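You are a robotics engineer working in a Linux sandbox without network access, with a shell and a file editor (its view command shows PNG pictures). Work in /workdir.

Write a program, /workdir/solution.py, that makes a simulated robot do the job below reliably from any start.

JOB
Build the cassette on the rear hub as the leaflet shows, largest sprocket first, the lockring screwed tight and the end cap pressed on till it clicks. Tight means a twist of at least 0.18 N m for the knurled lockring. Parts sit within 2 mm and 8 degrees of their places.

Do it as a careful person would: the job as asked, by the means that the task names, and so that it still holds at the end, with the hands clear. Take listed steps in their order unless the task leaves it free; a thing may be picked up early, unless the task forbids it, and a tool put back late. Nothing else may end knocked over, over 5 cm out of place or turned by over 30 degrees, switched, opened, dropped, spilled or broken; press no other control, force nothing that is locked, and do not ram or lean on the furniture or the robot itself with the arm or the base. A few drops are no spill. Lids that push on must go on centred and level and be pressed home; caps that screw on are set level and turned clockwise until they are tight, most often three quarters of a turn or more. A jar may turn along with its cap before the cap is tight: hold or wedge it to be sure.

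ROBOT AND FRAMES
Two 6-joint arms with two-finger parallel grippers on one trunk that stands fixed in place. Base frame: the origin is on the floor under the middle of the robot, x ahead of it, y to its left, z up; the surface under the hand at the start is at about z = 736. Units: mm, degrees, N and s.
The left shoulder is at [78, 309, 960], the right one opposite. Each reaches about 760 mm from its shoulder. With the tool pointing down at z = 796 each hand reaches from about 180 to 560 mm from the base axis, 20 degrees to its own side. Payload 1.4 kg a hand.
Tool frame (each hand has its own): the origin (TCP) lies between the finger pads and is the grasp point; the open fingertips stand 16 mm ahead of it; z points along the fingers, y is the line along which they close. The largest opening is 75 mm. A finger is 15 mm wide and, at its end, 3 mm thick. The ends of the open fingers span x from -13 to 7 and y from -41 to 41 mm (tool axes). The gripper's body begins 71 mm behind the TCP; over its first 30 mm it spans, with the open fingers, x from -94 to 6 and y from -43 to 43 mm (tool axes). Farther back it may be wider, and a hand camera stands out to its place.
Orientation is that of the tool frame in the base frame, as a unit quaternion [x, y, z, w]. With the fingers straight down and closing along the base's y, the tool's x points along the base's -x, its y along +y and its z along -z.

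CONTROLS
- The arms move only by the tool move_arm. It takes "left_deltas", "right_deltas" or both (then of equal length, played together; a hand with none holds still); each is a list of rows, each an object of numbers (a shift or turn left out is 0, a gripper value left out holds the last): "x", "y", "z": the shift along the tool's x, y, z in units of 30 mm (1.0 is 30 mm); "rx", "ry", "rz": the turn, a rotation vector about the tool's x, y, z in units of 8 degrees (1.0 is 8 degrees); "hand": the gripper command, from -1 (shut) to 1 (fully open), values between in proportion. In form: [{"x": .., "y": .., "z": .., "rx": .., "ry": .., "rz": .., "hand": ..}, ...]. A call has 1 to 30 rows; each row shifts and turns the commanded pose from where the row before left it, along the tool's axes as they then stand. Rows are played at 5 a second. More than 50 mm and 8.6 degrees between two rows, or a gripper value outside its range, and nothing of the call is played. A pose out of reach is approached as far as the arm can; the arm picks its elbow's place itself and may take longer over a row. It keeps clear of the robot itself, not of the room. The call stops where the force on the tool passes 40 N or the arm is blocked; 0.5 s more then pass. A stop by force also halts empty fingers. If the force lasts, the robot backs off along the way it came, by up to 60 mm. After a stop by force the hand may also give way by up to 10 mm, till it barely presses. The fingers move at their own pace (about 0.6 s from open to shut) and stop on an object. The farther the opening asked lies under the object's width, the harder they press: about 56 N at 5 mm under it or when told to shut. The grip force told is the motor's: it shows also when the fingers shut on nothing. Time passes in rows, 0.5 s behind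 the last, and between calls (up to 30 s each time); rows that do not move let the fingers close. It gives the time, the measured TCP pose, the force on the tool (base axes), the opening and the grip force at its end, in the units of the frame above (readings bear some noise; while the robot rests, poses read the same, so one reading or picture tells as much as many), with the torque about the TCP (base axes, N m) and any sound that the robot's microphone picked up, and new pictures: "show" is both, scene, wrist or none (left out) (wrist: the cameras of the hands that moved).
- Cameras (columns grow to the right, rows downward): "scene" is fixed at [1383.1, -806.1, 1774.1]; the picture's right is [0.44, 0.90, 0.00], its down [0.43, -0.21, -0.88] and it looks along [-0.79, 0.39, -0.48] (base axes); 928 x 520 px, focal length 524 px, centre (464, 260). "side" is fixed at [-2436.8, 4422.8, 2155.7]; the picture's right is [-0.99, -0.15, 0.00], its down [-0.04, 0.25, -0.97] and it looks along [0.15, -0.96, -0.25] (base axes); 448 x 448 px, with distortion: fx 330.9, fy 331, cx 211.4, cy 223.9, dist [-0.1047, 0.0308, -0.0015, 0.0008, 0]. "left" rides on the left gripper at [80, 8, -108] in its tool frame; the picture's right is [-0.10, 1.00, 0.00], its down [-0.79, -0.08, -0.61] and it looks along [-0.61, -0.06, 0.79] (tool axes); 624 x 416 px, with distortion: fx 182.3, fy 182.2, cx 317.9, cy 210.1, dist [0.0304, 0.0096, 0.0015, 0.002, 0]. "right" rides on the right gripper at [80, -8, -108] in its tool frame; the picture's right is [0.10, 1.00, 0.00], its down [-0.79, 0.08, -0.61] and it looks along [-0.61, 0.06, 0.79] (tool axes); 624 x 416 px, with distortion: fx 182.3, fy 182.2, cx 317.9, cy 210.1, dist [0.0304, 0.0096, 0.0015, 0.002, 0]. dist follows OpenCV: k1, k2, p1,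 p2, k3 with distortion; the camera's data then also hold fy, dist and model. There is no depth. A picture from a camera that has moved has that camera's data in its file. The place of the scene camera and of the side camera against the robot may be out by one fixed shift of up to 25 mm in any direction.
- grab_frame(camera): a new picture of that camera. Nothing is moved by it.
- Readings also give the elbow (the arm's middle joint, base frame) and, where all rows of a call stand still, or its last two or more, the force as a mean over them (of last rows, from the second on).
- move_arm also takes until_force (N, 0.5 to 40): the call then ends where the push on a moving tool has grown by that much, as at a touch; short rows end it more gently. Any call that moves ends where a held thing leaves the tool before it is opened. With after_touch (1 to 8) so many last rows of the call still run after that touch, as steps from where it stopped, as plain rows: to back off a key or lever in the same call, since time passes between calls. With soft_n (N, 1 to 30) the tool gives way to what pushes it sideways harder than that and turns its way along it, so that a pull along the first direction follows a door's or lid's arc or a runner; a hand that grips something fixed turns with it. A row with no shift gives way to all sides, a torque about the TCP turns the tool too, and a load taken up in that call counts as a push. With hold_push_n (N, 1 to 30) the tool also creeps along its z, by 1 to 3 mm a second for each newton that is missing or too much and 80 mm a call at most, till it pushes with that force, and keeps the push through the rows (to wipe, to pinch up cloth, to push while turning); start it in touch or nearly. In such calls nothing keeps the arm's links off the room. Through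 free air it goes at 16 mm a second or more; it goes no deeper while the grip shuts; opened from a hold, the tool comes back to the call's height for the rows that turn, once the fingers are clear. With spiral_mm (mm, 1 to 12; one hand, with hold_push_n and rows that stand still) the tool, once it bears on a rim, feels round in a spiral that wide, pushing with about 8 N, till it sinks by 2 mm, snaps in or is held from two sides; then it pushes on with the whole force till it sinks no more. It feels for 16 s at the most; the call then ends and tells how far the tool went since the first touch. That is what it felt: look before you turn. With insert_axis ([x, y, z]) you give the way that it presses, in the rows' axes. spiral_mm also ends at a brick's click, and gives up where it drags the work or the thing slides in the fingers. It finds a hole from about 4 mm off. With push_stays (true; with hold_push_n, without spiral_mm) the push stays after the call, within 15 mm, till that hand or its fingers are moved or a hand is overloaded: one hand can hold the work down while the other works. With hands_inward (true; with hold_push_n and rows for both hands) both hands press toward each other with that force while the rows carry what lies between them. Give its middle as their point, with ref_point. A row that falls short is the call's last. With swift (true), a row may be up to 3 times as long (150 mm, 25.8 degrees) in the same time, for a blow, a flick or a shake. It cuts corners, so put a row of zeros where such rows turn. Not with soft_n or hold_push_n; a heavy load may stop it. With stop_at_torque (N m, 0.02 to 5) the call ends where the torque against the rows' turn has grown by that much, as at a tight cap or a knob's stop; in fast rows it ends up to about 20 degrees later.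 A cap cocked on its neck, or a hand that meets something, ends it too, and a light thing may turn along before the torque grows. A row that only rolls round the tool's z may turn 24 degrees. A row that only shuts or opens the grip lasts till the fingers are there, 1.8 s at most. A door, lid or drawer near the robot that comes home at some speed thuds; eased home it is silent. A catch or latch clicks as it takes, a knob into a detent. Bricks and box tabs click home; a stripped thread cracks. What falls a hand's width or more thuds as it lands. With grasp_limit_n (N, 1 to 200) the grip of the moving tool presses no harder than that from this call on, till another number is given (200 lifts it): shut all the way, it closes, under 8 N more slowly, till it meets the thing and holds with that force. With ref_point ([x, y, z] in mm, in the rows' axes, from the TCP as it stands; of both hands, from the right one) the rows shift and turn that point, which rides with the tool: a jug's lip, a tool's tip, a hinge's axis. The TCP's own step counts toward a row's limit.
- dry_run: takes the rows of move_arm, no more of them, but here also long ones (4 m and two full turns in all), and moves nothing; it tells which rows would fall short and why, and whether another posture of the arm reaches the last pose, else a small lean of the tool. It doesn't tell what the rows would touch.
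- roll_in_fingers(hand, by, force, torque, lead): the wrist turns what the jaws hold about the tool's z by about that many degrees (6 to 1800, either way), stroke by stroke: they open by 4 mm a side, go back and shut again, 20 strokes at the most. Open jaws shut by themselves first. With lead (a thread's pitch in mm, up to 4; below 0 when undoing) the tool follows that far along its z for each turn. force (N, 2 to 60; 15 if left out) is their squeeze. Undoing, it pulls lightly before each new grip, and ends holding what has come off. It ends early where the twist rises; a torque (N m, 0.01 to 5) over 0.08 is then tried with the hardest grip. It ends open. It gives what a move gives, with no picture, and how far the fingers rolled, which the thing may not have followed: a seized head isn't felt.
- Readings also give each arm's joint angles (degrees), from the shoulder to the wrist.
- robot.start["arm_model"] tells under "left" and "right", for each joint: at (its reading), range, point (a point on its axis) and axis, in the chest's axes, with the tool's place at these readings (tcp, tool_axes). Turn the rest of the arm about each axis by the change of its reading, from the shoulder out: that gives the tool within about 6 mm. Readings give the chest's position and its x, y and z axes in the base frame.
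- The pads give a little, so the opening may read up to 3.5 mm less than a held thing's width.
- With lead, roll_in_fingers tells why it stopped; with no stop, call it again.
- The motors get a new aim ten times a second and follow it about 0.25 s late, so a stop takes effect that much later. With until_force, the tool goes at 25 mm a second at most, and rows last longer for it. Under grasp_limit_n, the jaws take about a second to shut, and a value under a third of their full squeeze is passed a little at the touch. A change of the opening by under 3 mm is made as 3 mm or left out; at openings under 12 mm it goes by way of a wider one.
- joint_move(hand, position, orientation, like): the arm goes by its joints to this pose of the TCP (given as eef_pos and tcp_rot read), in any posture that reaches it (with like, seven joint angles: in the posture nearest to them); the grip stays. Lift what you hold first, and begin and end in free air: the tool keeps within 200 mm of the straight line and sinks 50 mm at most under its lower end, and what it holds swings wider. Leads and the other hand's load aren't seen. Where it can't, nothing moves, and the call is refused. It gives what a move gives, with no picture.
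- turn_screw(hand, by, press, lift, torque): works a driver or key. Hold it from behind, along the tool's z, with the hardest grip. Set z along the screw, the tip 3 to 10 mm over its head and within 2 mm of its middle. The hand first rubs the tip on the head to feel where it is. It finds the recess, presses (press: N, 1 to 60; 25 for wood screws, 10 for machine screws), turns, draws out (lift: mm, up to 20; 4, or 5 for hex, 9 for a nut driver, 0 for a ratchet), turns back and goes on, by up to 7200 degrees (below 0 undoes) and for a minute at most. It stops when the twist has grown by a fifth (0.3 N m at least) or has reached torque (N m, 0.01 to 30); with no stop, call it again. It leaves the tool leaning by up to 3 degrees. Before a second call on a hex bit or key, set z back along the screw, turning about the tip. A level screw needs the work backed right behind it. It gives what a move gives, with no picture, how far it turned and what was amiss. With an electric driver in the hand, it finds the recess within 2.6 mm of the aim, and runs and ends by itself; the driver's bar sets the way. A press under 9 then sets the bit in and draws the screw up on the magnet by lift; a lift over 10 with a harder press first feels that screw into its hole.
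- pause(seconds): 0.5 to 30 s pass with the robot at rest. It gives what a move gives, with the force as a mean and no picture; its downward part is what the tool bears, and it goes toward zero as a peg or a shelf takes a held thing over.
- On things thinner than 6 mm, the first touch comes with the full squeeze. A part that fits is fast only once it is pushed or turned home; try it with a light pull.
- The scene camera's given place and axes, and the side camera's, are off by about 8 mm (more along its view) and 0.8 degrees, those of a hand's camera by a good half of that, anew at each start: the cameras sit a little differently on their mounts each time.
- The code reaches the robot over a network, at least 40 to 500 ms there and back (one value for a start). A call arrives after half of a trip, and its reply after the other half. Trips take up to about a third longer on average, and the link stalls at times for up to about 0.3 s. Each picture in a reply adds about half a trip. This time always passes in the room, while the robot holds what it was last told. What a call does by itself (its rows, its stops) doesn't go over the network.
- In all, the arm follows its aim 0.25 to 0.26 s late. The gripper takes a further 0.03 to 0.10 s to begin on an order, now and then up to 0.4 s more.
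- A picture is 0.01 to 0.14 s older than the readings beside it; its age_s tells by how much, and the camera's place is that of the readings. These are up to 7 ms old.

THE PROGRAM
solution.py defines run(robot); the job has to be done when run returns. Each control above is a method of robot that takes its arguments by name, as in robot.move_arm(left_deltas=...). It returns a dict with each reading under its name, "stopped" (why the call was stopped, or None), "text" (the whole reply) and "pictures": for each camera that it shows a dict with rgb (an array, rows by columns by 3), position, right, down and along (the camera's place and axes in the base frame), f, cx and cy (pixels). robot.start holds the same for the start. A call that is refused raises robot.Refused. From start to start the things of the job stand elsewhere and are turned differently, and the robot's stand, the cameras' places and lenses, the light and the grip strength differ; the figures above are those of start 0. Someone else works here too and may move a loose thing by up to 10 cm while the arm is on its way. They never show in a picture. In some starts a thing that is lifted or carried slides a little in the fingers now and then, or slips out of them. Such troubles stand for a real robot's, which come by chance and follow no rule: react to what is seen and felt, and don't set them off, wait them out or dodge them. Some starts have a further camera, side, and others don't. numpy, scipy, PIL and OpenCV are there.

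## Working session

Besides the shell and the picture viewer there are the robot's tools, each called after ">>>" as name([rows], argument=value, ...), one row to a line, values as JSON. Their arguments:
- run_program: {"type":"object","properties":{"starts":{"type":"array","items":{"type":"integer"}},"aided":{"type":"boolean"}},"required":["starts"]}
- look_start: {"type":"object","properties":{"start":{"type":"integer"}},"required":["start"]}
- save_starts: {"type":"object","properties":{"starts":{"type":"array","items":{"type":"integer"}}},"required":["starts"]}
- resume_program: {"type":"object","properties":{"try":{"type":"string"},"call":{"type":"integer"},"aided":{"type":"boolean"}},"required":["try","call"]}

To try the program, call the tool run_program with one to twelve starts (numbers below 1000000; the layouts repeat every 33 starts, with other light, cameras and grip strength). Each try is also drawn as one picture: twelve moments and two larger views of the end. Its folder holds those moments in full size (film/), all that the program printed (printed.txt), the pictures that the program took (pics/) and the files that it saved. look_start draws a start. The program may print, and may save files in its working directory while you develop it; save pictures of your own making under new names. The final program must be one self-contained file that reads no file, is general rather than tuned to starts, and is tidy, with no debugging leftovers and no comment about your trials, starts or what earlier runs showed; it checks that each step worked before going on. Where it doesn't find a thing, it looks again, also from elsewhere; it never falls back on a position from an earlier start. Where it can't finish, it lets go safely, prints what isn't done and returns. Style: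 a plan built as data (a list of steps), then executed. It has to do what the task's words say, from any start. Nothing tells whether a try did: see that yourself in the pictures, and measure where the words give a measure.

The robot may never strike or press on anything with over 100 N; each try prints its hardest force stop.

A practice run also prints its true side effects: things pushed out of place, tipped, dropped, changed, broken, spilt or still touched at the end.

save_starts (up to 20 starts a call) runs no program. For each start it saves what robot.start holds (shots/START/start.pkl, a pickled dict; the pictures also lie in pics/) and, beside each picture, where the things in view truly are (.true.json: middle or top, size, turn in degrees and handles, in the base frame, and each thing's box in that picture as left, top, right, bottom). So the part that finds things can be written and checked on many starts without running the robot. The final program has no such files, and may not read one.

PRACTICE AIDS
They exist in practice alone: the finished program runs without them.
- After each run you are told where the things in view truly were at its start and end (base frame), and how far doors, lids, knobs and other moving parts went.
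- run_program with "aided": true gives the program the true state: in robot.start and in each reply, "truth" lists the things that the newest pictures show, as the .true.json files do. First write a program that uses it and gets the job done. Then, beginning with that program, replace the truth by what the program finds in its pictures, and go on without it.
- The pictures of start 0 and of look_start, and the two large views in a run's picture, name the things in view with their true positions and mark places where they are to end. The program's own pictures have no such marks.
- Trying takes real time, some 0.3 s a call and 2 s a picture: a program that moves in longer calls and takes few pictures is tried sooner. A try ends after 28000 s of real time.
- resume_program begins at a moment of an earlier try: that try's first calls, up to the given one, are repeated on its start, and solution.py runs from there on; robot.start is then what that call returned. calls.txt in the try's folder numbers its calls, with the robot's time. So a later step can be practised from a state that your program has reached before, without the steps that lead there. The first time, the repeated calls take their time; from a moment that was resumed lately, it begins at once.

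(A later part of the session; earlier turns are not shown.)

```bash
cd /workdir && ls && wc -l src/*.py dev/*.py && cat src/p1.py src/p2.py
```

```text
dev
pics
runs
shots
solution.py
src
src_v1
start0
v
   106 src/p1.py
   184 src/p2.py
   222 src/p3.py
   173 src/p4.py
   414 src/p5.py
    30 dev/ba.py
    40 dev/base0.py
     9 dev/build.py
    46 dev/calf.py
   104 dev/cals.py
    20 dev/cs.py
    42 dev/dv.py
    32 dev/e1.py
   213 dev/e2.py
   210 dev/e3.py
   256 dev/e4.py
    64 dev/e5.py
    96 dev/e6.py
     4 dev/e7.py
     8 dev/ed.py
    27 dev/em.py
    13 dev/id.py
    38 dev/kin.py
    26 dev/kin0.py
    13 dev/lm.py
    15 dev/mont.py
    15 dev/pl.py
    10 dev/reach.py
    19 dev/st.py
    12 dev/sv.py
    10 dev/t1.py
    11 dev/t10.py
    11 dev/t2.py
    11 dev/t3.py
    20 dev/t4.py
    17 dev/t5.py
    19 dev/t6.py
    13 dev/t7.py
    12 dev/t8.py
    10 dev/t9.py
   102 dev/tail.py
    22 dev/tplan.py
    43 dev/vis0.py
    39 dev/vis1.py
    16 dev/x_id.py
    32 dev/x_id2.py
    51 dev/x_l.py
  2900 total
"""Build the cassette on the rear hub, as the leaflet shows.

Everything is planned in the board frame: its origin lies on the hub's axis on
top of the parts board, x points away from the robot and z up (mm, degrees).
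The hand cameras tell where the hands and the parts truly are, by fitting edge
models to their pictures.  While one hand works at the hub, the other watches.
"""
import itertools
from collections import namedtuple

import cv2
import numpy as np
from scipy import ndimage
from scipy.optimize import least_squares
from scipy.spatial.transform import Rotation

Step = namedtuple("Step", "action part")

PLAN = [
    Step("stack", "thick spacer"),
    Step("stack", "sprocket 17"),
    Step("stack", "thin spacer 1"),
    Step("stack", "sprocket 16"),
    Step("stack", "thin spacer 2"),
    Step("stack", "sprocket 15"),
    Step("stack", "thin spacer 3"),
    Step("stack", "sprocket 14"),
    Step("stack", "thin spacer 4"),
    Step("stack", "sprocket 13"),
    Step("stack", "thin spacer 5"),
    Step("stack", "sprocket 12"),
    Step("stack", "thin spacer 6"),
    Step("stack", "sprocket 11"),
    Step("screw_on", "lockring"),
    Step("press_on", "end cap"),
]


class Failed(Exception):
    """Something did not work; the step may be tried again."""


# ------------------------------------------------------------------ geometry

UP = np.array([0.0, 0.0, 1.0])


def turn(vector):
    return Rotation.from_rotvec(np.radians(np.asarray(vector, float))).as_matrix()


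def unit(v):
    return v / (np.linalg.norm(v, axis=-1, keepdims=True) + 1e-12)


def wrap(angle, period=360.0):
    return (angle + period / 2) % period - period / 2


def bearing(v):
    return np.degrees(np.arctan2(v[1], v[0]))


def polar(radius, angle, z=0.0):
    a = np.radians(angle)
    return np.stack(np.broadcast_arrays(radius * np.cos(a), radius * np.sin(a), z), -1)


def pointing(heading, tilt):
    """Tool axes for fingers that lean by tilt from straight down toward heading."""
    return turn([0, 0, heading]) @ turn([0, 180 - tilt, 0])


class Pose:
    def __init__(self, p=(0, 0, 0), R=np.eye(3)):
        self.p, self.R = np.array(p, float), R

    def __matmul__(self, other):
        return Pose(self(other.p), self.R @ other.R)

    def __call__(self, points):
        return np.asarray(points) @ self.R.T + self.p

    def __sub__(self, other):
        """The shift and rotation vector that lead from the other pose to this one."""
        rotation = Rotation.from_matrix(self.R @ other.R.T).as_rotvec()
        return np.r_[self.p - other.p, np.degrees(rotation)]

    def __add__(self, twist):
        return Pose(self.p + twist[:3], turn(twist[3:]) @ self.R)

    def inverse(self):
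        return Pose(-self.R.T @ self.p, self.R.T)

    def raised(self, height):
        return Pose(self.p + height * UP, self.R)

    @property
    def yaw(self):
        return bearing((self.R[0, 0] + self.R[1, 1], self.R[1, 0] - self.R[0, 1]))

    @property
    def lean(self):
        return np.degrees(np.arccos(min(1.0, abs(self.R[2, 2]))))


# ------------------------------------------------------- shapes of the things

Pinch = namedtuple("Pinch", "heading middle width")


class Shape:
    """A thing's edges, and the solid rings with which it hides other edges."""

    def __init__(self):
        self.rows, self.walls, self.solids = np.zeros((0, 16)), [], []

    def edge(self, path, side, face, rounding=0.0, weight=1.0):
        """Add the edge along a fine path, between a side wall and a top or bottom face."""
        steps = np.diff(path, axis=0)
        along, ones = unit(steps), np.ones((len(steps), 1))
        rank = (len(self.rows) + np.arange(len(steps))) * 0.618034 % 1
        self.rows = np.r_[self.rows, np.c_[
            path[:-1] + steps / 2, along, side * np.cross(along, UP), ones * face * UP,
            ones * rounding, ones * weight, np.linalg.norm(steps, axis=1), rank]]
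        return self

    def outline(self, corners, spacing, side=1, face=1, **style):
        for a, b in zip(corners, np.roll(corners, -1, axis=0)):
            count = max(1, round(np.linalg.norm(b - a) / spacing))
            self.edge(np.linspace(a, b, count + 1), side, face, **style)
        return self

    def ring(self, inner, outer, low, high, rounding=0.0, weight=1.0, faces=(1, -1)):
        for (radius, side), face in itertools.product(((outer, 1), (inner, -1)), faces):
            if radius:
                path = polar(radius, np.linspace(0, 360, int(4 * radius)), high if face > 0 else low)
                self.edge(path, side, face, rounding, weight)
        if high - low >= 3:
            self.walls.append((outer, low + 1.5, high - 1.5, weight))
        self.solids.append((inner, outer, low, high))
        return self

    def edges(self, eye, focal):
        """Points, directions and weights of the edges that face the eye, a few pixels apart."""
        pixels = focal * self.rows[:, 14] / np.linalg.norm(eye - self.rows[:, :3], axis=1)
        rows = self.rows[self.rows[:, 15] < pixels * self.rows[:, 13] / 2]
        point, along, side, face, rounding = np.split(rows[:, :13], [3, 6, 9, 12], axis=1)
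        a, b = ((unit(eye - point) * n).sum(1, keepdims=True) for n in (side, face))
        crease = (a > 0) & (b > 0)
        normal = unit(np.where(crease, side + face, abs(b) * side + abs(a) * face))
        weight = np.where(crease, np.where(rounding > 0.5, 0, 0.6), 1)
        found = np.c_[point + rounding * (normal - side - face), along, weight]
        found = [found[((np.maximum(a, b) > 0) & (weight > 0))[:, 0]]]
        for radius, low, high, density in self.walls:
            pixels = focal * (high - low) * np.hypot(*eye[:2]) / ((eye - high * UP) ** 2).sum()
            count = round(density * (4 + pixels / 2))
            graze = np.degrees(np.arccos(min(1.0, radius / np.hypot(*eye[:2]))))
            for angle in (bearing(eye) - graze, bearing(eye) + graze):
                found.append(np.c_[polar(radius, angle, np.linspace(low, high, count)),
                                   np.tile([0, 0, 1, 1], (count, 1))])
        return np.concatenate(found)

    def hides(self, eye, points):
        ray = points - eye
        rise = np.where(abs(ray[:, 2]) < 1e-6, 1e-6, ray[:, 2])
        nearest = -(ray[:, :2] @ eye[:2]) / (ray[:, :2] ** 2).sum(1)
        last = 1 - 1.5 / np.linalg.norm(ray, axis=1)
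        hidden = np.zeros(len(points), bool)
        for inner, outer, low, high in self.solids:
            a, b = (low + 0.25 - eye[2]) / rise, (high - 0.25 - eye[2]) / rise
            enter, leave = np.maximum(np.minimum(a, b), 0), np.minimum(np.maximum(a, b), last)
            t = np.array([np.clip(nearest, enter, leave), enter, leave])
            r = np.hypot(eye[0] + ray[:, 0] * t, eye[1] + ray[:, 1] * t)
            hidden |= (enter < leave) & (r[0] < outer - 0.25) & (r.max(0) > inner + 0.25)
        return hidden


class Thing:
    def __init__(self, shape, pose):
        self.shape, self.pose = shape, pose


class Part(Thing):
    """A loose part.  Its origin lies on its axis, in the face on which it rests."""

    def __init__(self, name, shape, post, radius, height, teeth=0, yaw=0):
        super().__init__(shape, Pose(post, turn(yaw * UP)))
        self.name, self.radius, self.height, self.teeth = name, radius, height, teeth

    def pinches(self):
        """Ways to pinch the part by its rim, in its own frame.  A sprocket is held by two teeth."""
        level = max(self.height / 2, self.height - 3)
        if not self.teeth:
            return [Pinch(heading, level * UP, 2 * self.radius) for heading in range(0, 360, 10)]
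        tips = polar(self.radius, np.arange(self.teeth) * 360 / self.teeth, level)
        return [Pinch(bearing(a - b) - 90, (a + b) / 2, np.linalg.norm(a - b))
                for skip in {self.teeth // 2, (self.teeth + 1) // 2}
                for a, b in zip(tips, np.roll(tips, skip, axis=0))]


BOARD = np.array([[-159.5, -349, 0], [139, -349, 0], [139, 349, 0], [-159.5, 349, 0]])
STAND = np.array([[-41.3, -59, 19.75], [41.3, -59, 19.75], [41.3, 59, 19.75], [-41.3, 59, 19.75]])
POST_TOP, SHOULDER, FREEHUB_TOP, CAP_SEAT, AXLE_TOP = 12.0, 108.0, 143.0, 153.0, 162.5
RIB_YAW, RIB_PITCH = 30.0, 60.0
SPROCKET_POSTS = {17: (92, 290), 16: (-100, 290), 15: (-4, 200), 14: (-100, 110),
                  13: (92, 110), 12: (-4, 290), 11: (-100, 200)}
THIN_POSTS = [(-105, -115), (-105, -275), (85, -275), (85, -195), (-10, -275), (-105, -195)]
THICK_POST, LOCKRING_POST, CAP_POST = (-10, -195), (-10, -115), (85, -115)


def splined(core, rib, half_width, yaw, z):
    """Corners of the outline of six ribs or notches."""
    angles = [-half_width, 0, half_width, half_width, RIB_PITCH / 2, RIB_PITCH - half_width]
    angles = (yaw + RIB_PITCH * np.arange(6)[:, None] + angles).ravel()
    return polar(np.tile([rib] * 3 + [core] * 3, 6) + 0.1, angles, z)


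def sprocket(teeth):
    tip, height, half = 12.7 / (2 * np.sin(np.pi / teeth)) + 1.88, 1.85, np.pi / teeth
    flank = half - 2.9 / (tip - 3.5)
    angles = np.degrees(2 * half * np.arange(teeth)[:, None]
                        + [-flank, -1.3 / tip, 1.3 / tip, flank, half]).ravel()
    radii = tip - np.tile([3.5, 0, 0, 3.5, 5.6], teeth)
    shape = Shape()
    for face, z in ((1, height), (-1, 0)):
        shape.outline(polar(radii, angles, z), 2.2, 1, face)
        shape.outline(splined(15.5, 17.5, 16.7, 0, z), 2.2, -1, face)
    shape.solids.append((16.0, tip - 3.5, 0, height))
    post = (*SPROCKET_POSTS[teeth], POST_TOP)
    return Part(f"sprocket {teeth}", shape, post, tip, height, teeth, yaw=23 * teeth - 90)


def spacer(name, post, height):
    return Part(name, Shape().ring(17.6, 20.5, 0, height, 1.0), (*post, POST_TOP), 20.5, height)


def make_parts():
    parts = [sprocket(teeth) for teeth in SPROCKET_POSTS]
    parts += [spacer(f"thin spacer {i + 1}", post, 3.0) for i, post in enumerate(THIN_POSTS)]
    parts += [spacer("thick spacer", THICK_POST, 4.5),
              Part("lockring", Shape().ring(8.3, 19.5, 0, 8, 0.3), (*LOCKRING_POST, 13), 19.5, 8),
              Part("end cap", Shape().ring(0, 10.4, 0, 13, 1.0), (*CAP_POST, 8), 10.4, 13)]
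    return {part.name: part for part in parts}


def make_hub():
    hub = Shape().outline(STAND, 3, weight=0.15)
    hub.ring(0, 7.5, FREEHUB_TOP, AXLE_TOP, 0.9, faces=(1,))
    hub.ring(12.8, 15, SHOULDER, FREEHUB_TOP, faces=()).walls.pop()
    hub.outline(splined(15, 17.05, 15, RIB_YAW, FREEHUB_TOP - 0.5), 2)
    hub.walls.append((16.95, SHOULDER + 1, FREEHUB_TOP - 2, 1))
    hub.ring(0, 19.5, 103, SHOULDER).ring(0, 29, 99.5, 103, 0.6).ring(0, 28, 48.5, 52, 0.6, 0.5)
    hub.solids += [(0, 16.3, SHOULDER, FREEHUB_TOP - 1), (0, 16, 20, 100), (0, 55, 0, 19)]
    return Thing(hub, Pose())


def make_board():
    """The board, followed by the posts of the flat parts."""
    things = [Thing(Shape().outline(BOARD, 3, weight=0.25), Pose())]
    for places, boss in ((SPROCKET_POSTS.values(), 14.5), (THIN_POSTS + [THICK_POST], 15.9)):
        post = Shape().ring(0, 19, 0, POST_TOP, 0.3, 0.4)
        post.ring(0, boss, POST_TOP, 14.3, 0.3, 0.4, faces=(1,))
        things += [Thing(post, Pose((*place, 0))) for place in places]
    return things


# A finger in the tool frame, y counted outward from its pad: its outline, and its hull.
FINGER_OUTLINE = np.array([
    [7.1, 22.7, -49.1], [7.1, 16.4, -34], [7.1, 7.5, -12.9], [6.9, 5.5, -1.1], [7, 2.6, 14.2],
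    [6.4, 0.3, 14.7], [-4, 0.1, 14.5], [-16.5, 0.1, 0.9], [-25.6, 0.7, -9.4], [-41.9, 1.8, -27.3]])
FINGER_HULL = np.array([[7, 0, 15], [7, 3, 15], [-4, 0, 15], [-4, 3, 15], [7, 23, -49],
                        [7, 0, -75], [7, 23, -75], [-85, 0, -75], [-85, 15, -75]])
GRIPPER_BODY = np.array(list(itertools.product((-94, 6), (-45, 45), (-71, -101))))
FINGERTIP = np.array([7, 0, 15.5])


def both_fingers(points, gap):
    return [(points + [0, gap / 2, 0]) * [1, side, 1] for side in (1, -1)]


def finger_edges(gap):
    found = []
    for outline in both_fingers(FINGER_OUTLINE, gap):
        for a, b in zip(outline, outline[1:]):
            count = max(2, round(np.linalg.norm(b - a) / 2.2))
            found += [np.r_[a + (b - a) * (i + 0.5) / count, unit(b - a), 1] for i in range(count)]
    return np.array(found)
```

```bash
cd /workdir && cat src/p3.py src/p4.py
```

```text
# -------------------------------------------------------------------- vision

DIRECTIONS = 8
Fit = namedtuple("Fit", "pose support")


def sample(image, pixels, method=cv2.INTER_CUBIC):
    return cv2.remap(image, pixels.astype(np.float32), None, method, borderMode=cv2.BORDER_REPLICATE)


class View:
    """A picture and the pose of the camera that took it."""

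    def __init__(self, picture, camera):
        self.rgb, self.camera, self.lens = picture["rgb"], camera, picture["dist"]
        self.focal = np.array([picture["f"], picture["fy"]])
        self.centre = np.array([picture["cx"] - 0.45, picture["cy"] - 0.9])
        self.size = np.array(self.rgb.shape[1::-1])
        self.covered = np.pad(np.zeros(self.size[::-1] - 10, np.uint8), 5, constant_values=1)
        opponent = np.float32([[0.33, 0.33, 0.33], [0.8, 0, -0.8], [-0.45, 0.9, -0.45]])
        smooth = cv2.GaussianBlur(self.rgb.astype(np.float32), (0, 0), 0.6)
        self.image = cv2.transform(22 * np.sqrt(smooth + 20), opponent)
        self.maps = self.edge_maps()

    def edge_maps(self):
        """How much of an edge lies near each pixel, by direction: a wide and a narrow map."""
        gx, gy = (cv2.Sobel(self.image, -1, *order, scale=1 / 8) for order in ((1, 0), (0, 1)))
        xx, xy, yy = (cv2.transform(m, np.ones((1, 3))) for m in (gx * gx, gx * gy, gy * gy))
        total = xx + yy + 1e-6
        size = np.sqrt(total)
        self.grain = float(np.percentile(size[::4, ::4], 30))
        strength = np.clip((size - 1.5 * self.grain) / 7, 0, 1) * total / cv2.dilate(total, None)
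        wide, narrow = [], []
        for angle in np.arange(DIRECTIONS) * np.pi / DIRECTIONS:
            c, s = float(np.cos(angle)), float(np.sin(angle))
            share = (c * c * xx + 2 * c * s * xy + s * s * yy) / total
            edge = strength * np.square(np.square(share))
            wide.append(cv2.GaussianBlur(cv2.dilate(edge, None), (0, 0), 1.6))
            narrow.append(cv2.GaussianBlur(edge, (0, 0), 0.6))
        return np.array(wide), np.array(narrow)

    def project(self, points):
        q = (points - self.camera.p) @ self.camera.R
        x, y = (np.clip(q[..., i] / np.maximum(q[..., 2], 1e-3), -3, 3) for i in (0, 1))
        k1, k2, p1, p2, k3 = self.lens
        r = np.minimum(x * x + y * y, 5)
        gain = 1 + r * (k1 + r * (k2 + r * k3))
        return np.stack([x * gain + 2 * p1 * x * y + p2 * (r + 2 * x * x),
                         y * gain + 2 * p2 * x * y + p1 * (r + 2 * y * y)], -1) * self.focal + self.centre

    def index(self, pixels):
        column, row = (np.clip(pixels[..., i] + 0.5, 0, self.size[i] - 1).astype(int) for i in (0, 1))
        return row, column

    def cover(self, hand, gap):
        """Leave out the part of the picture that a gripper fills."""
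        for hull in both_fingers(FINGER_HULL, gap) + [GRIPPER_BODY]:
            corners = cv2.convexHull(np.round(self.project(hand(hull))).astype(np.int32))
            cv2.fillConvexPoly(self.covered, corners, 1)
            cv2.polylines(self.covered, [corners], True, 1, 3)

    def shows(self, points):
        return self.covered[self.index(self.project(points))] == 0

    def visible_edges(self, things, scene):
        """The edges of these things, in the board frame, that nothing in the scene hides."""
        found = []
        for thing in things:
            edges = thing.shape.edges(thing.pose.inverse()(self.camera.p), self.focal[0])
            found.append(moved(edges, thing.pose))
        found = np.concatenate(found)
        found = found[self.shows(found[:, :3])]
        for thing in scene:
            local = thing.pose.inverse()
            found = found[~thing.shape.hides(local(self.camera.p), local(found[:, :3]))]
        return found

    def edges_across(self, pixels, normals, reach=4):
        """Offsets and weights of the three strongest edges along each normal."""
        steps = np.arange(-reach - 1, reach + 1.1, 0.5)
        line = pixels[:, None] + normals[:, None] * steps[:, None]
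        along = (normals[:, ::-1] * [1, -1])[:, None]
        profile = sum(sample(self.image, line + k * along) for k in (-0.8, 0, 0.8)) / 3
        slope = np.linalg.norm(profile[:, 2:] - profile[:, :-2], axis=2)
        before, peak, after = slope[:, :-2], slope[:, 1:-1], slope[:, 2:]
        offsets = steps[2:-2] + 0.25 * (before - after) / np.minimum(before - 2 * peak + after, -1e-3)
        peak = np.where((peak > before) & (peak >= after), peak, 0)
        best = np.argsort(-peak, axis=1)[:, :3]
        peak, offsets = np.take_along_axis(peak, best, 1), np.take_along_axis(offsets, best, 1)
        return offsets, np.clip((peak - 2 * self.grain) / 6, 0, 1) * peak / (peak[:, :1] + 1e-6)


def moved(edges, pose):
    return np.c_[pose(edges[:, :3]), edges[:, 3:6] @ pose.R.T, edges[:, 6]]


def spread(shift, angle):
    """Columns of twists, each one standard deviation of what a pose may be off by."""
    return np.diag(np.r_[np.broadcast_to(shift, 3), np.broadcast_to(angle, 3)].astype(float))


class Overlay:
    """Model edges laid over a view, and how they move as the model's pose does."""

    def __init__(self, view, edges, pose, doubt):
        points, along = pose(edges[:, :3]), edges[:, 3:6] @ pose.R.T
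        self.view, self.weights, self.pixels = view, edges[:, 6], view.project(points)
        self.normals = unit(view.project(points + 0.1 * along) - self.pixels)[:, ::-1] * [1, -1]
        shifts = doubt.T[:, None, :3] + np.cross(np.radians(doubt.T[:, None, 3:]), points - pose.p)
        self.flow = (view.project(points + 0.01 * shifts) - self.pixels) / 0.01
        self.bins = np.round(bearing(self.normals.T) * DIRECTIONS / 180).astype(int) % DIRECTIONS

    def scores(self, guesses, level):
        some = slice(None, None, 1 + len(self.pixels) // 400)
        pixels = self.pixels[some] + np.tensordot(guesses, self.flow[:, some], 1)
        found = self.view.maps[level][(self.bins[some], *self.view.index(pixels))]
        return found @ self.weights[some] / self.weights[some].sum()


def search(sights, pose, doubt):
    """The best pose within the doubt, to about a pixel.  Sights pair views with model edges."""
    random = np.random.default_rng(0)
    overlays = [Overlay(view, edges, pose, doubt) for view, edges in sights]
    best = np.zeros((1, doubt.shape[1]))
    for level, scatter, count in ((0, 1.2, 1500), (0, 0.5, 700), (0, 0.25, 500), (1, 0.15, 500), (1, 0.07, 300)):
        guesses = best[random.integers(len(best), size=count)]
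        guesses = np.r_[best, guesses + scatter * random.normal(size=guesses.shape)]
        score = np.mean([overlay.scores(guesses, level) for overlay in overlays], axis=0)
        best = guesses[np.argsort(0.003 * (guesses ** 2).sum(1) - score)[:25]]
    return pose + doubt @ best[0]


def refine(sights, pose, doubt):
    """Draw the model's edges onto the nearest ones in the views, to a fraction of a pixel."""
    overlays = [Overlay(view, edges, pose, doubt) for view, edges in sights]
    found = [overlay.view.edges_across(overlay.pixels, overlay.normals) for overlay in overlays]
    offsets, strengths = (np.concatenate(column) for column in zip(*found))
    slopes = np.concatenate([(overlay.flow * overlay.normals).sum(2).T for overlay in overlays])
    weights = np.concatenate([overlay.weights for overlay in overlays])
    change = np.zeros(doubt.shape[1])
    for width in (1.3, 1.1, 0.9, 0.8, 0.7, 0.6, 0.6, 0.6, 0.6):
        match = strengths * np.exp(-0.5 * ((offsets - (slopes @ change)[:, None]) / width) ** 2)
        match *= weights[:, None] / (match.sum(1, keepdims=True) + 0.2)
        change = np.linalg.solve(slopes.T * match.sum(1) @ slopes + 0.5 * np.eye(len(change)),
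                                 slopes.T @ (match * offsets).sum(1))
    return Fit(pose + doubt @ change, match.sum() / weights.sum())


def fit(sights_at, pose, doubt):
    """Search and refine a pose; sights_at gives the sights to be expected of a pose."""
    result = Fit(pose, 0.0)
    for stage in range(3):
        sights = [(view, edges) for view, edges in sights_at(result.pose) if len(edges) >= 8]
        if not sights:
            return Fit(pose, 0.0)
        result = refine(sights, result.pose, doubt) if stage else Fit(search(sights, pose, doubt), 0.0)
    return result


def fit_things(views, things, pose, doubt, scene):
    """Fit the pose of the first of the things; the others ride on it."""
    others = [thing for thing in scene if thing not in things]

    def sights_at(pose):
        ghosts = [Thing(thing.shape, pose @ things[0].pose.inverse() @ thing.pose) for thing in things]
        return [(view, moved(view.visible_edges(ghosts, others + ghosts), pose.inverse())) for view in views]
    return fit(sights_at, pose, doubt)


def fit_camera(view, scene, pivot, doubt, unsure=()):
    """Correct a view's camera by the scene it shows; the doubt is that of a pose at the pivot."""
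    origin, known = Pose(pivot), [thing for thing in scene if thing not in unsure]
    sights = [(view, moved(view.visible_edges(known, scene), origin.inverse()))]
    found = fit(lambda pose: sights, origin, doubt)
    return Fit(origin @ found.pose.inverse() @ view.camera, found.support)


def fit_mount(shots, nominal):
    """Where a camera truly sits on its gripper, from pictures of the fingers with their gaps."""
    origin = Pose(nominal.p)
    sights = [(View(picture, nominal), moved(finger_edges(gap), origin.inverse())) for picture, gap in shots]
    found = fit(lambda pose: sights, search(sights, origin, spread(5, 0)), spread(1.5, 0.15))
    return Fit(origin @ found.pose.inverse() @ nominal, found.support)


def find_board(view, posts, height):
    """Rough camera poses in the board frame, from a view whose camera is given in the base frame.

    The wooden posts show as warm spots on the blue board, and their pattern is matched.
    """
    cell, corner = 3.0, np.array([120, -600, height])
    grid = corner + cell * np.stack(np.meshgrid(np.arange(230), np.arange(400), 0, indexing="ij"), -1)[:, :, 0]
    pixels = view.project(grid)
    colour = np.log(cv2.GaussianBlur(view.rgb.astype(np.float32), (0, 0), 0.7) + 12)
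    warmth = sample(np.clip(colour[..., 0] - colour[..., 2], -0.6, 0.3), pixels)
    contrast = ndimage.gaussian_filter(warmth, 10 / cell) - ndimage.gaussian_filter(warmth, 30 / cell)
    spots = (contrast == ndimage.maximum_filter(contrast, 15)) & (contrast > 0.07) & view.shows(grid)
    if spots.sum() < 6:
        return []
    distance, nearest = ndimage.distance_transform_edt(~spots, cell, return_indices=True)
    closeness = np.pad(np.exp(-(distance / 16) ** 2), 130)
    matches = []
    for yaw, scale in itertools.product(range(-30, 31, 3), (0.92, 0.96, 1, 1.04, 1.08)):
        cells = np.round(scale * posts @ turn([0, 0, yaw]).T / cell).astype(int)[:, :2]
        score = sum(closeness[i:i + spots.shape[0], j:j + spots.shape[1]] for i, j in cells + 130)
        at = np.unravel_index(score.argmax(), score.shape)
        matches.append((score[at], yaw, at, cells))
    given, cameras = view.camera, []
    for _, yaw, at, cells in sorted(matches, key=lambda match: -match[0])[:4]:
        rows, columns = np.clip(cells + at, 0, np.array(spots.shape) - 1).T
        near = distance[rows, columns] < 20
        seen = pixels[tuple(nearest[:, rows, columns])][near]
        start = Pose(grid[at] - posts[0, 2] * UP, turn([0, 0, yaw])).inverse() @ given

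        def misfit(twist):
            view.camera = start + twist
            return np.r_[(view.project(posts[near]) - seen).ravel(), twist[:3] / 40, twist[3:] / 5]
        cameras.append(start + least_squares(misfit, np.zeros(6), loss="soft_l1").x)
    view.camera = given
    return cameras


# ---------------------------------------------------------------------- arms

SIGN = {"left": 1, "right": -1}
UPPER_ARM, FOREARM, WRIST_LINK, WRIST = 264.0, 252.2, 74.0, np.array([-44, 0, -166.3])
FULL_GAP = 75.0
SLACK = spread(0.8, 0.25)
GOOD_SCENE = 0.47


def shoulder(side):
    return np.array([60.0, 300.0 * SIGN[side], 960.0])


def posture(side, pose):
    """For a tool pose in the base frame: the degrees left to the nearest joint limit
    (the stretched elbow is one), and the tool's twist for a degree of each joint."""
    wrist = pose(WRIST)
    out = polar(1, bearing(wrist - shoulder(side)))
    across, root = np.array([-out[1], out[0], 0]), shoulder(side) + 20 * out
    swing = pose.R[:, 2] @ across
    link = unit(pose.R[:, 2] - swing * across)
    fifth = np.cross(across, link)
    reach = wrist - WRIST_LINK * link - root
    bend = np.arccos(np.clip((reach @ reach - UPPER_ARM ** 2 - FOREARM ** 2) / (2 * UPPER_ARM * FOREARM), -1, 1))
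    lift = np.arctan2(reach @ out, reach[2]) - np.arctan2(FOREARM * np.sin(bend), UPPER_ARM + FOREARM * np.cos(bend))
    elbow = root + UPPER_ARM * (np.sin(lift) * out + np.cos(lift) * UP)
    bend, lift, swing = np.degrees([bend, lift, np.arcsin(swing)])
    nod = 166.2 - bearing((-link[2], link @ out)) - lift - bend
    margin = min(bend - 12, 160 - bend, 88 - abs(nod), 88 - abs(swing), 118 - abs(bearing(fifth @ pose.R)))
    axes = np.array([UP, across, across, across, fifth, pose.R[:, 2]])
    points = np.array([shoulder(side), root, elbow, root + reach, wrist, wrist])
    return margin, np.c_[np.cross(np.radians(axes), pose.p - points), axes].T


def between(start, goal, step, angle):
    """Evenly spaced poses from just after the start up to the goal."""
    twist = goal - start
    count = int(max(np.linalg.norm(twist[:3]) / step, np.linalg.norm(twist[3:]) / angle)) + 1
    return [start + twist * (i + 1) / count for i in range(count)]


def gripper_balls(hand, gap):
    """Centres and radii of balls that hold the gripper, wrist and camera, fingertips apart."""
    half = gap / 2
    balls = np.array([[-12, half + 4, -20, 20], [-15, half + 8, -52, 25], [-55, half + 4, -55, 25],
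                      [-20, 22, -86, 34], [-68, 22, -86, 34], [-44, 0, -130, 38],
                      [-44, 0, -175, 52], [-44, 0, -240, 55], [35, 0, -120, 25], [87, 0, -117, 32]])
    balls = np.r_[balls, balls[:5] * [1, -1, 1, 1]]
    return hand(balls[:, :3]), balls[:, 3]


class Arm:
    """An arm that is steered in the board frame.

    Its readings are off the truth.  Each picture refines a belief of where the board
    stands (x, y, z, yaw) and of each joint's offset; what is left over is the slack.
    The arm also rests a little off its aim; the trim makes up for that.
    """

    def __init__(self, job, side):
        self.job, self.side, self.sign = job, side, SIGN[side]
        self.belief, self.slack, self.covariance = np.zeros(10), np.zeros(6), None
        self.aim, self.trim, self.mount = self.reading, np.zeros(6), None

    def read(self, name):
        return self.job.reply[f"{self.side}_{name}"]

    @property
    def reading(self):
        return Pose(self.read("eef_pos"), Rotation.from_quat(self.read("tcp_rot")).as_matrix())

    @property
    def gap(self):
        return self.read("finger_gap")

    @property
    def board(self):
        return Pose(self.belief[:3], turn(self.belief[3] * UP))

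    @property
    def hand(self):
        return self.board.inverse() @ (self.reading + self.error(self.reading))

    def error(self, reading):
        return posture(self.side, reading)[1] @ self.belief[4:] + self.slack

    def reading_for(self, hand):
        true = reading = self.board @ hand
        for _ in range(3):
            reading = true + -self.error(reading)
        return reading

    def margin(self, hand):
        true = self.board @ hand
        return posture(self.side, true + -self.error(true))[0]

    def heading_to(self, point):
        return bearing(point - self.board.inverse()(shoulder(self.side)))

    def sensitivity(self):
        lever = np.cross(np.radians(UP), self.reading.p - self.board.p)
        return np.c_[-np.eye(6, 3), -np.r_[lever, UP], posture(self.side, self.reading)[1]]

    def doubt(self):
        slopes = self.sensitivity()
        return np.linalg.cholesky(slopes @ self.covariance @ slopes.T + SLACK ** 2)

    def learn(self, hand):
        """Take in where a picture shows the hand to be."""
        self.slack = np.zeros(6)
        if self.covariance is None:
            yaw = (self.reading @ hand.inverse()).yaw
            self.belief = np.r_[self.reading.p - turn(yaw * UP) @ hand.p, yaw, np.zeros(6)]
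            self.covariance = np.diag(np.square([30, 30, 30, 8, 0.3, 1, 1.3, 1.5, 1.5, 2.5]))
        slopes, doubt = self.sensitivity(), self.doubt()
        gain = self.covariance @ slopes.T @ np.linalg.inv(doubt @ doubt.T)
        self.belief += gain @ (self.board @ hand - self.board @ self.hand)
        self.covariance += 1e-3 * np.eye(10) - gain @ slopes @ self.covariance
        self.slack = self.board @ hand - self.board @ self.hand

    def reframe(self, origin):
        board = self.board @ origin
        self.belief[:4] = *board.p, board.yaw

    def play(self, path, gap=None, **options):
        """Lead the aim along a path; tell why it was stopped, if it was."""
        for first in range(0, len(path), 30):
            rows = []
            for pose in path[first:first + 30]:
                twist = (self.aim.inverse() @ pose - Pose()) / [30, 30, 30, 8, 8, 8]
                rows.append(dict(zip(("x", "y", "z", "rx", "ry", "rz"), twist.tolist())))
                self.aim = pose
            if gap is not None:
                rows[0]["hand"] = min(1.0, float(2 * gap / FULL_GAP - 1))
            reply = self.job.reply = self.job.robot.move_arm(**{f"{self.side}_deltas": rows}, **options)
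            self.job.heard += [line for line in reply["text"].splitlines() if line.startswith("heard")]
            if reply["stopped"]:
                self.aim = self.reading
                break
        return reply["stopped"]

    def push(self, *poses, step=35, angle=7, **options):
        """Go through poses of the hand, where something may hold it back."""
        path = [self.aim]
        for pose in poses:
            path += between(path[-1], self.reading_for(pose) + self.trim, step, angle)
        last = path[-1] - path[-2]
        if np.linalg.norm(last[:3]) > 6:
            path[-1:] = [path[-2] + share * last for share in (0.6, 0.9, 1)]
        return self.play(path[1:], **options)

    def move(self, *poses, **options):
        """Go through poses of the hand in free air."""
        stopped = self.push(*poses, **options)
        if stopped:
            raise Failed(stopped)
        self.trim += 0.3 * (self.aim - self.reading - self.trim)

    def settle(self, goal, within, tries=5):
        """Edge toward a pose; the joints stick and slip, so that takes several steps."""
        for _ in range(tries):
            off = goal - self.hand
            if np.linalg.norm(off[:3] / within) < 1 and np.linalg.norm(off[3:]) < 0.8:
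                break
            self.move(goal)

    def open(self, gap):
        self.play([self.aim], gap)

    def picture(self):
        return self.job.robot.grab_frame(camera=self.side)["pictures"][self.side]
```

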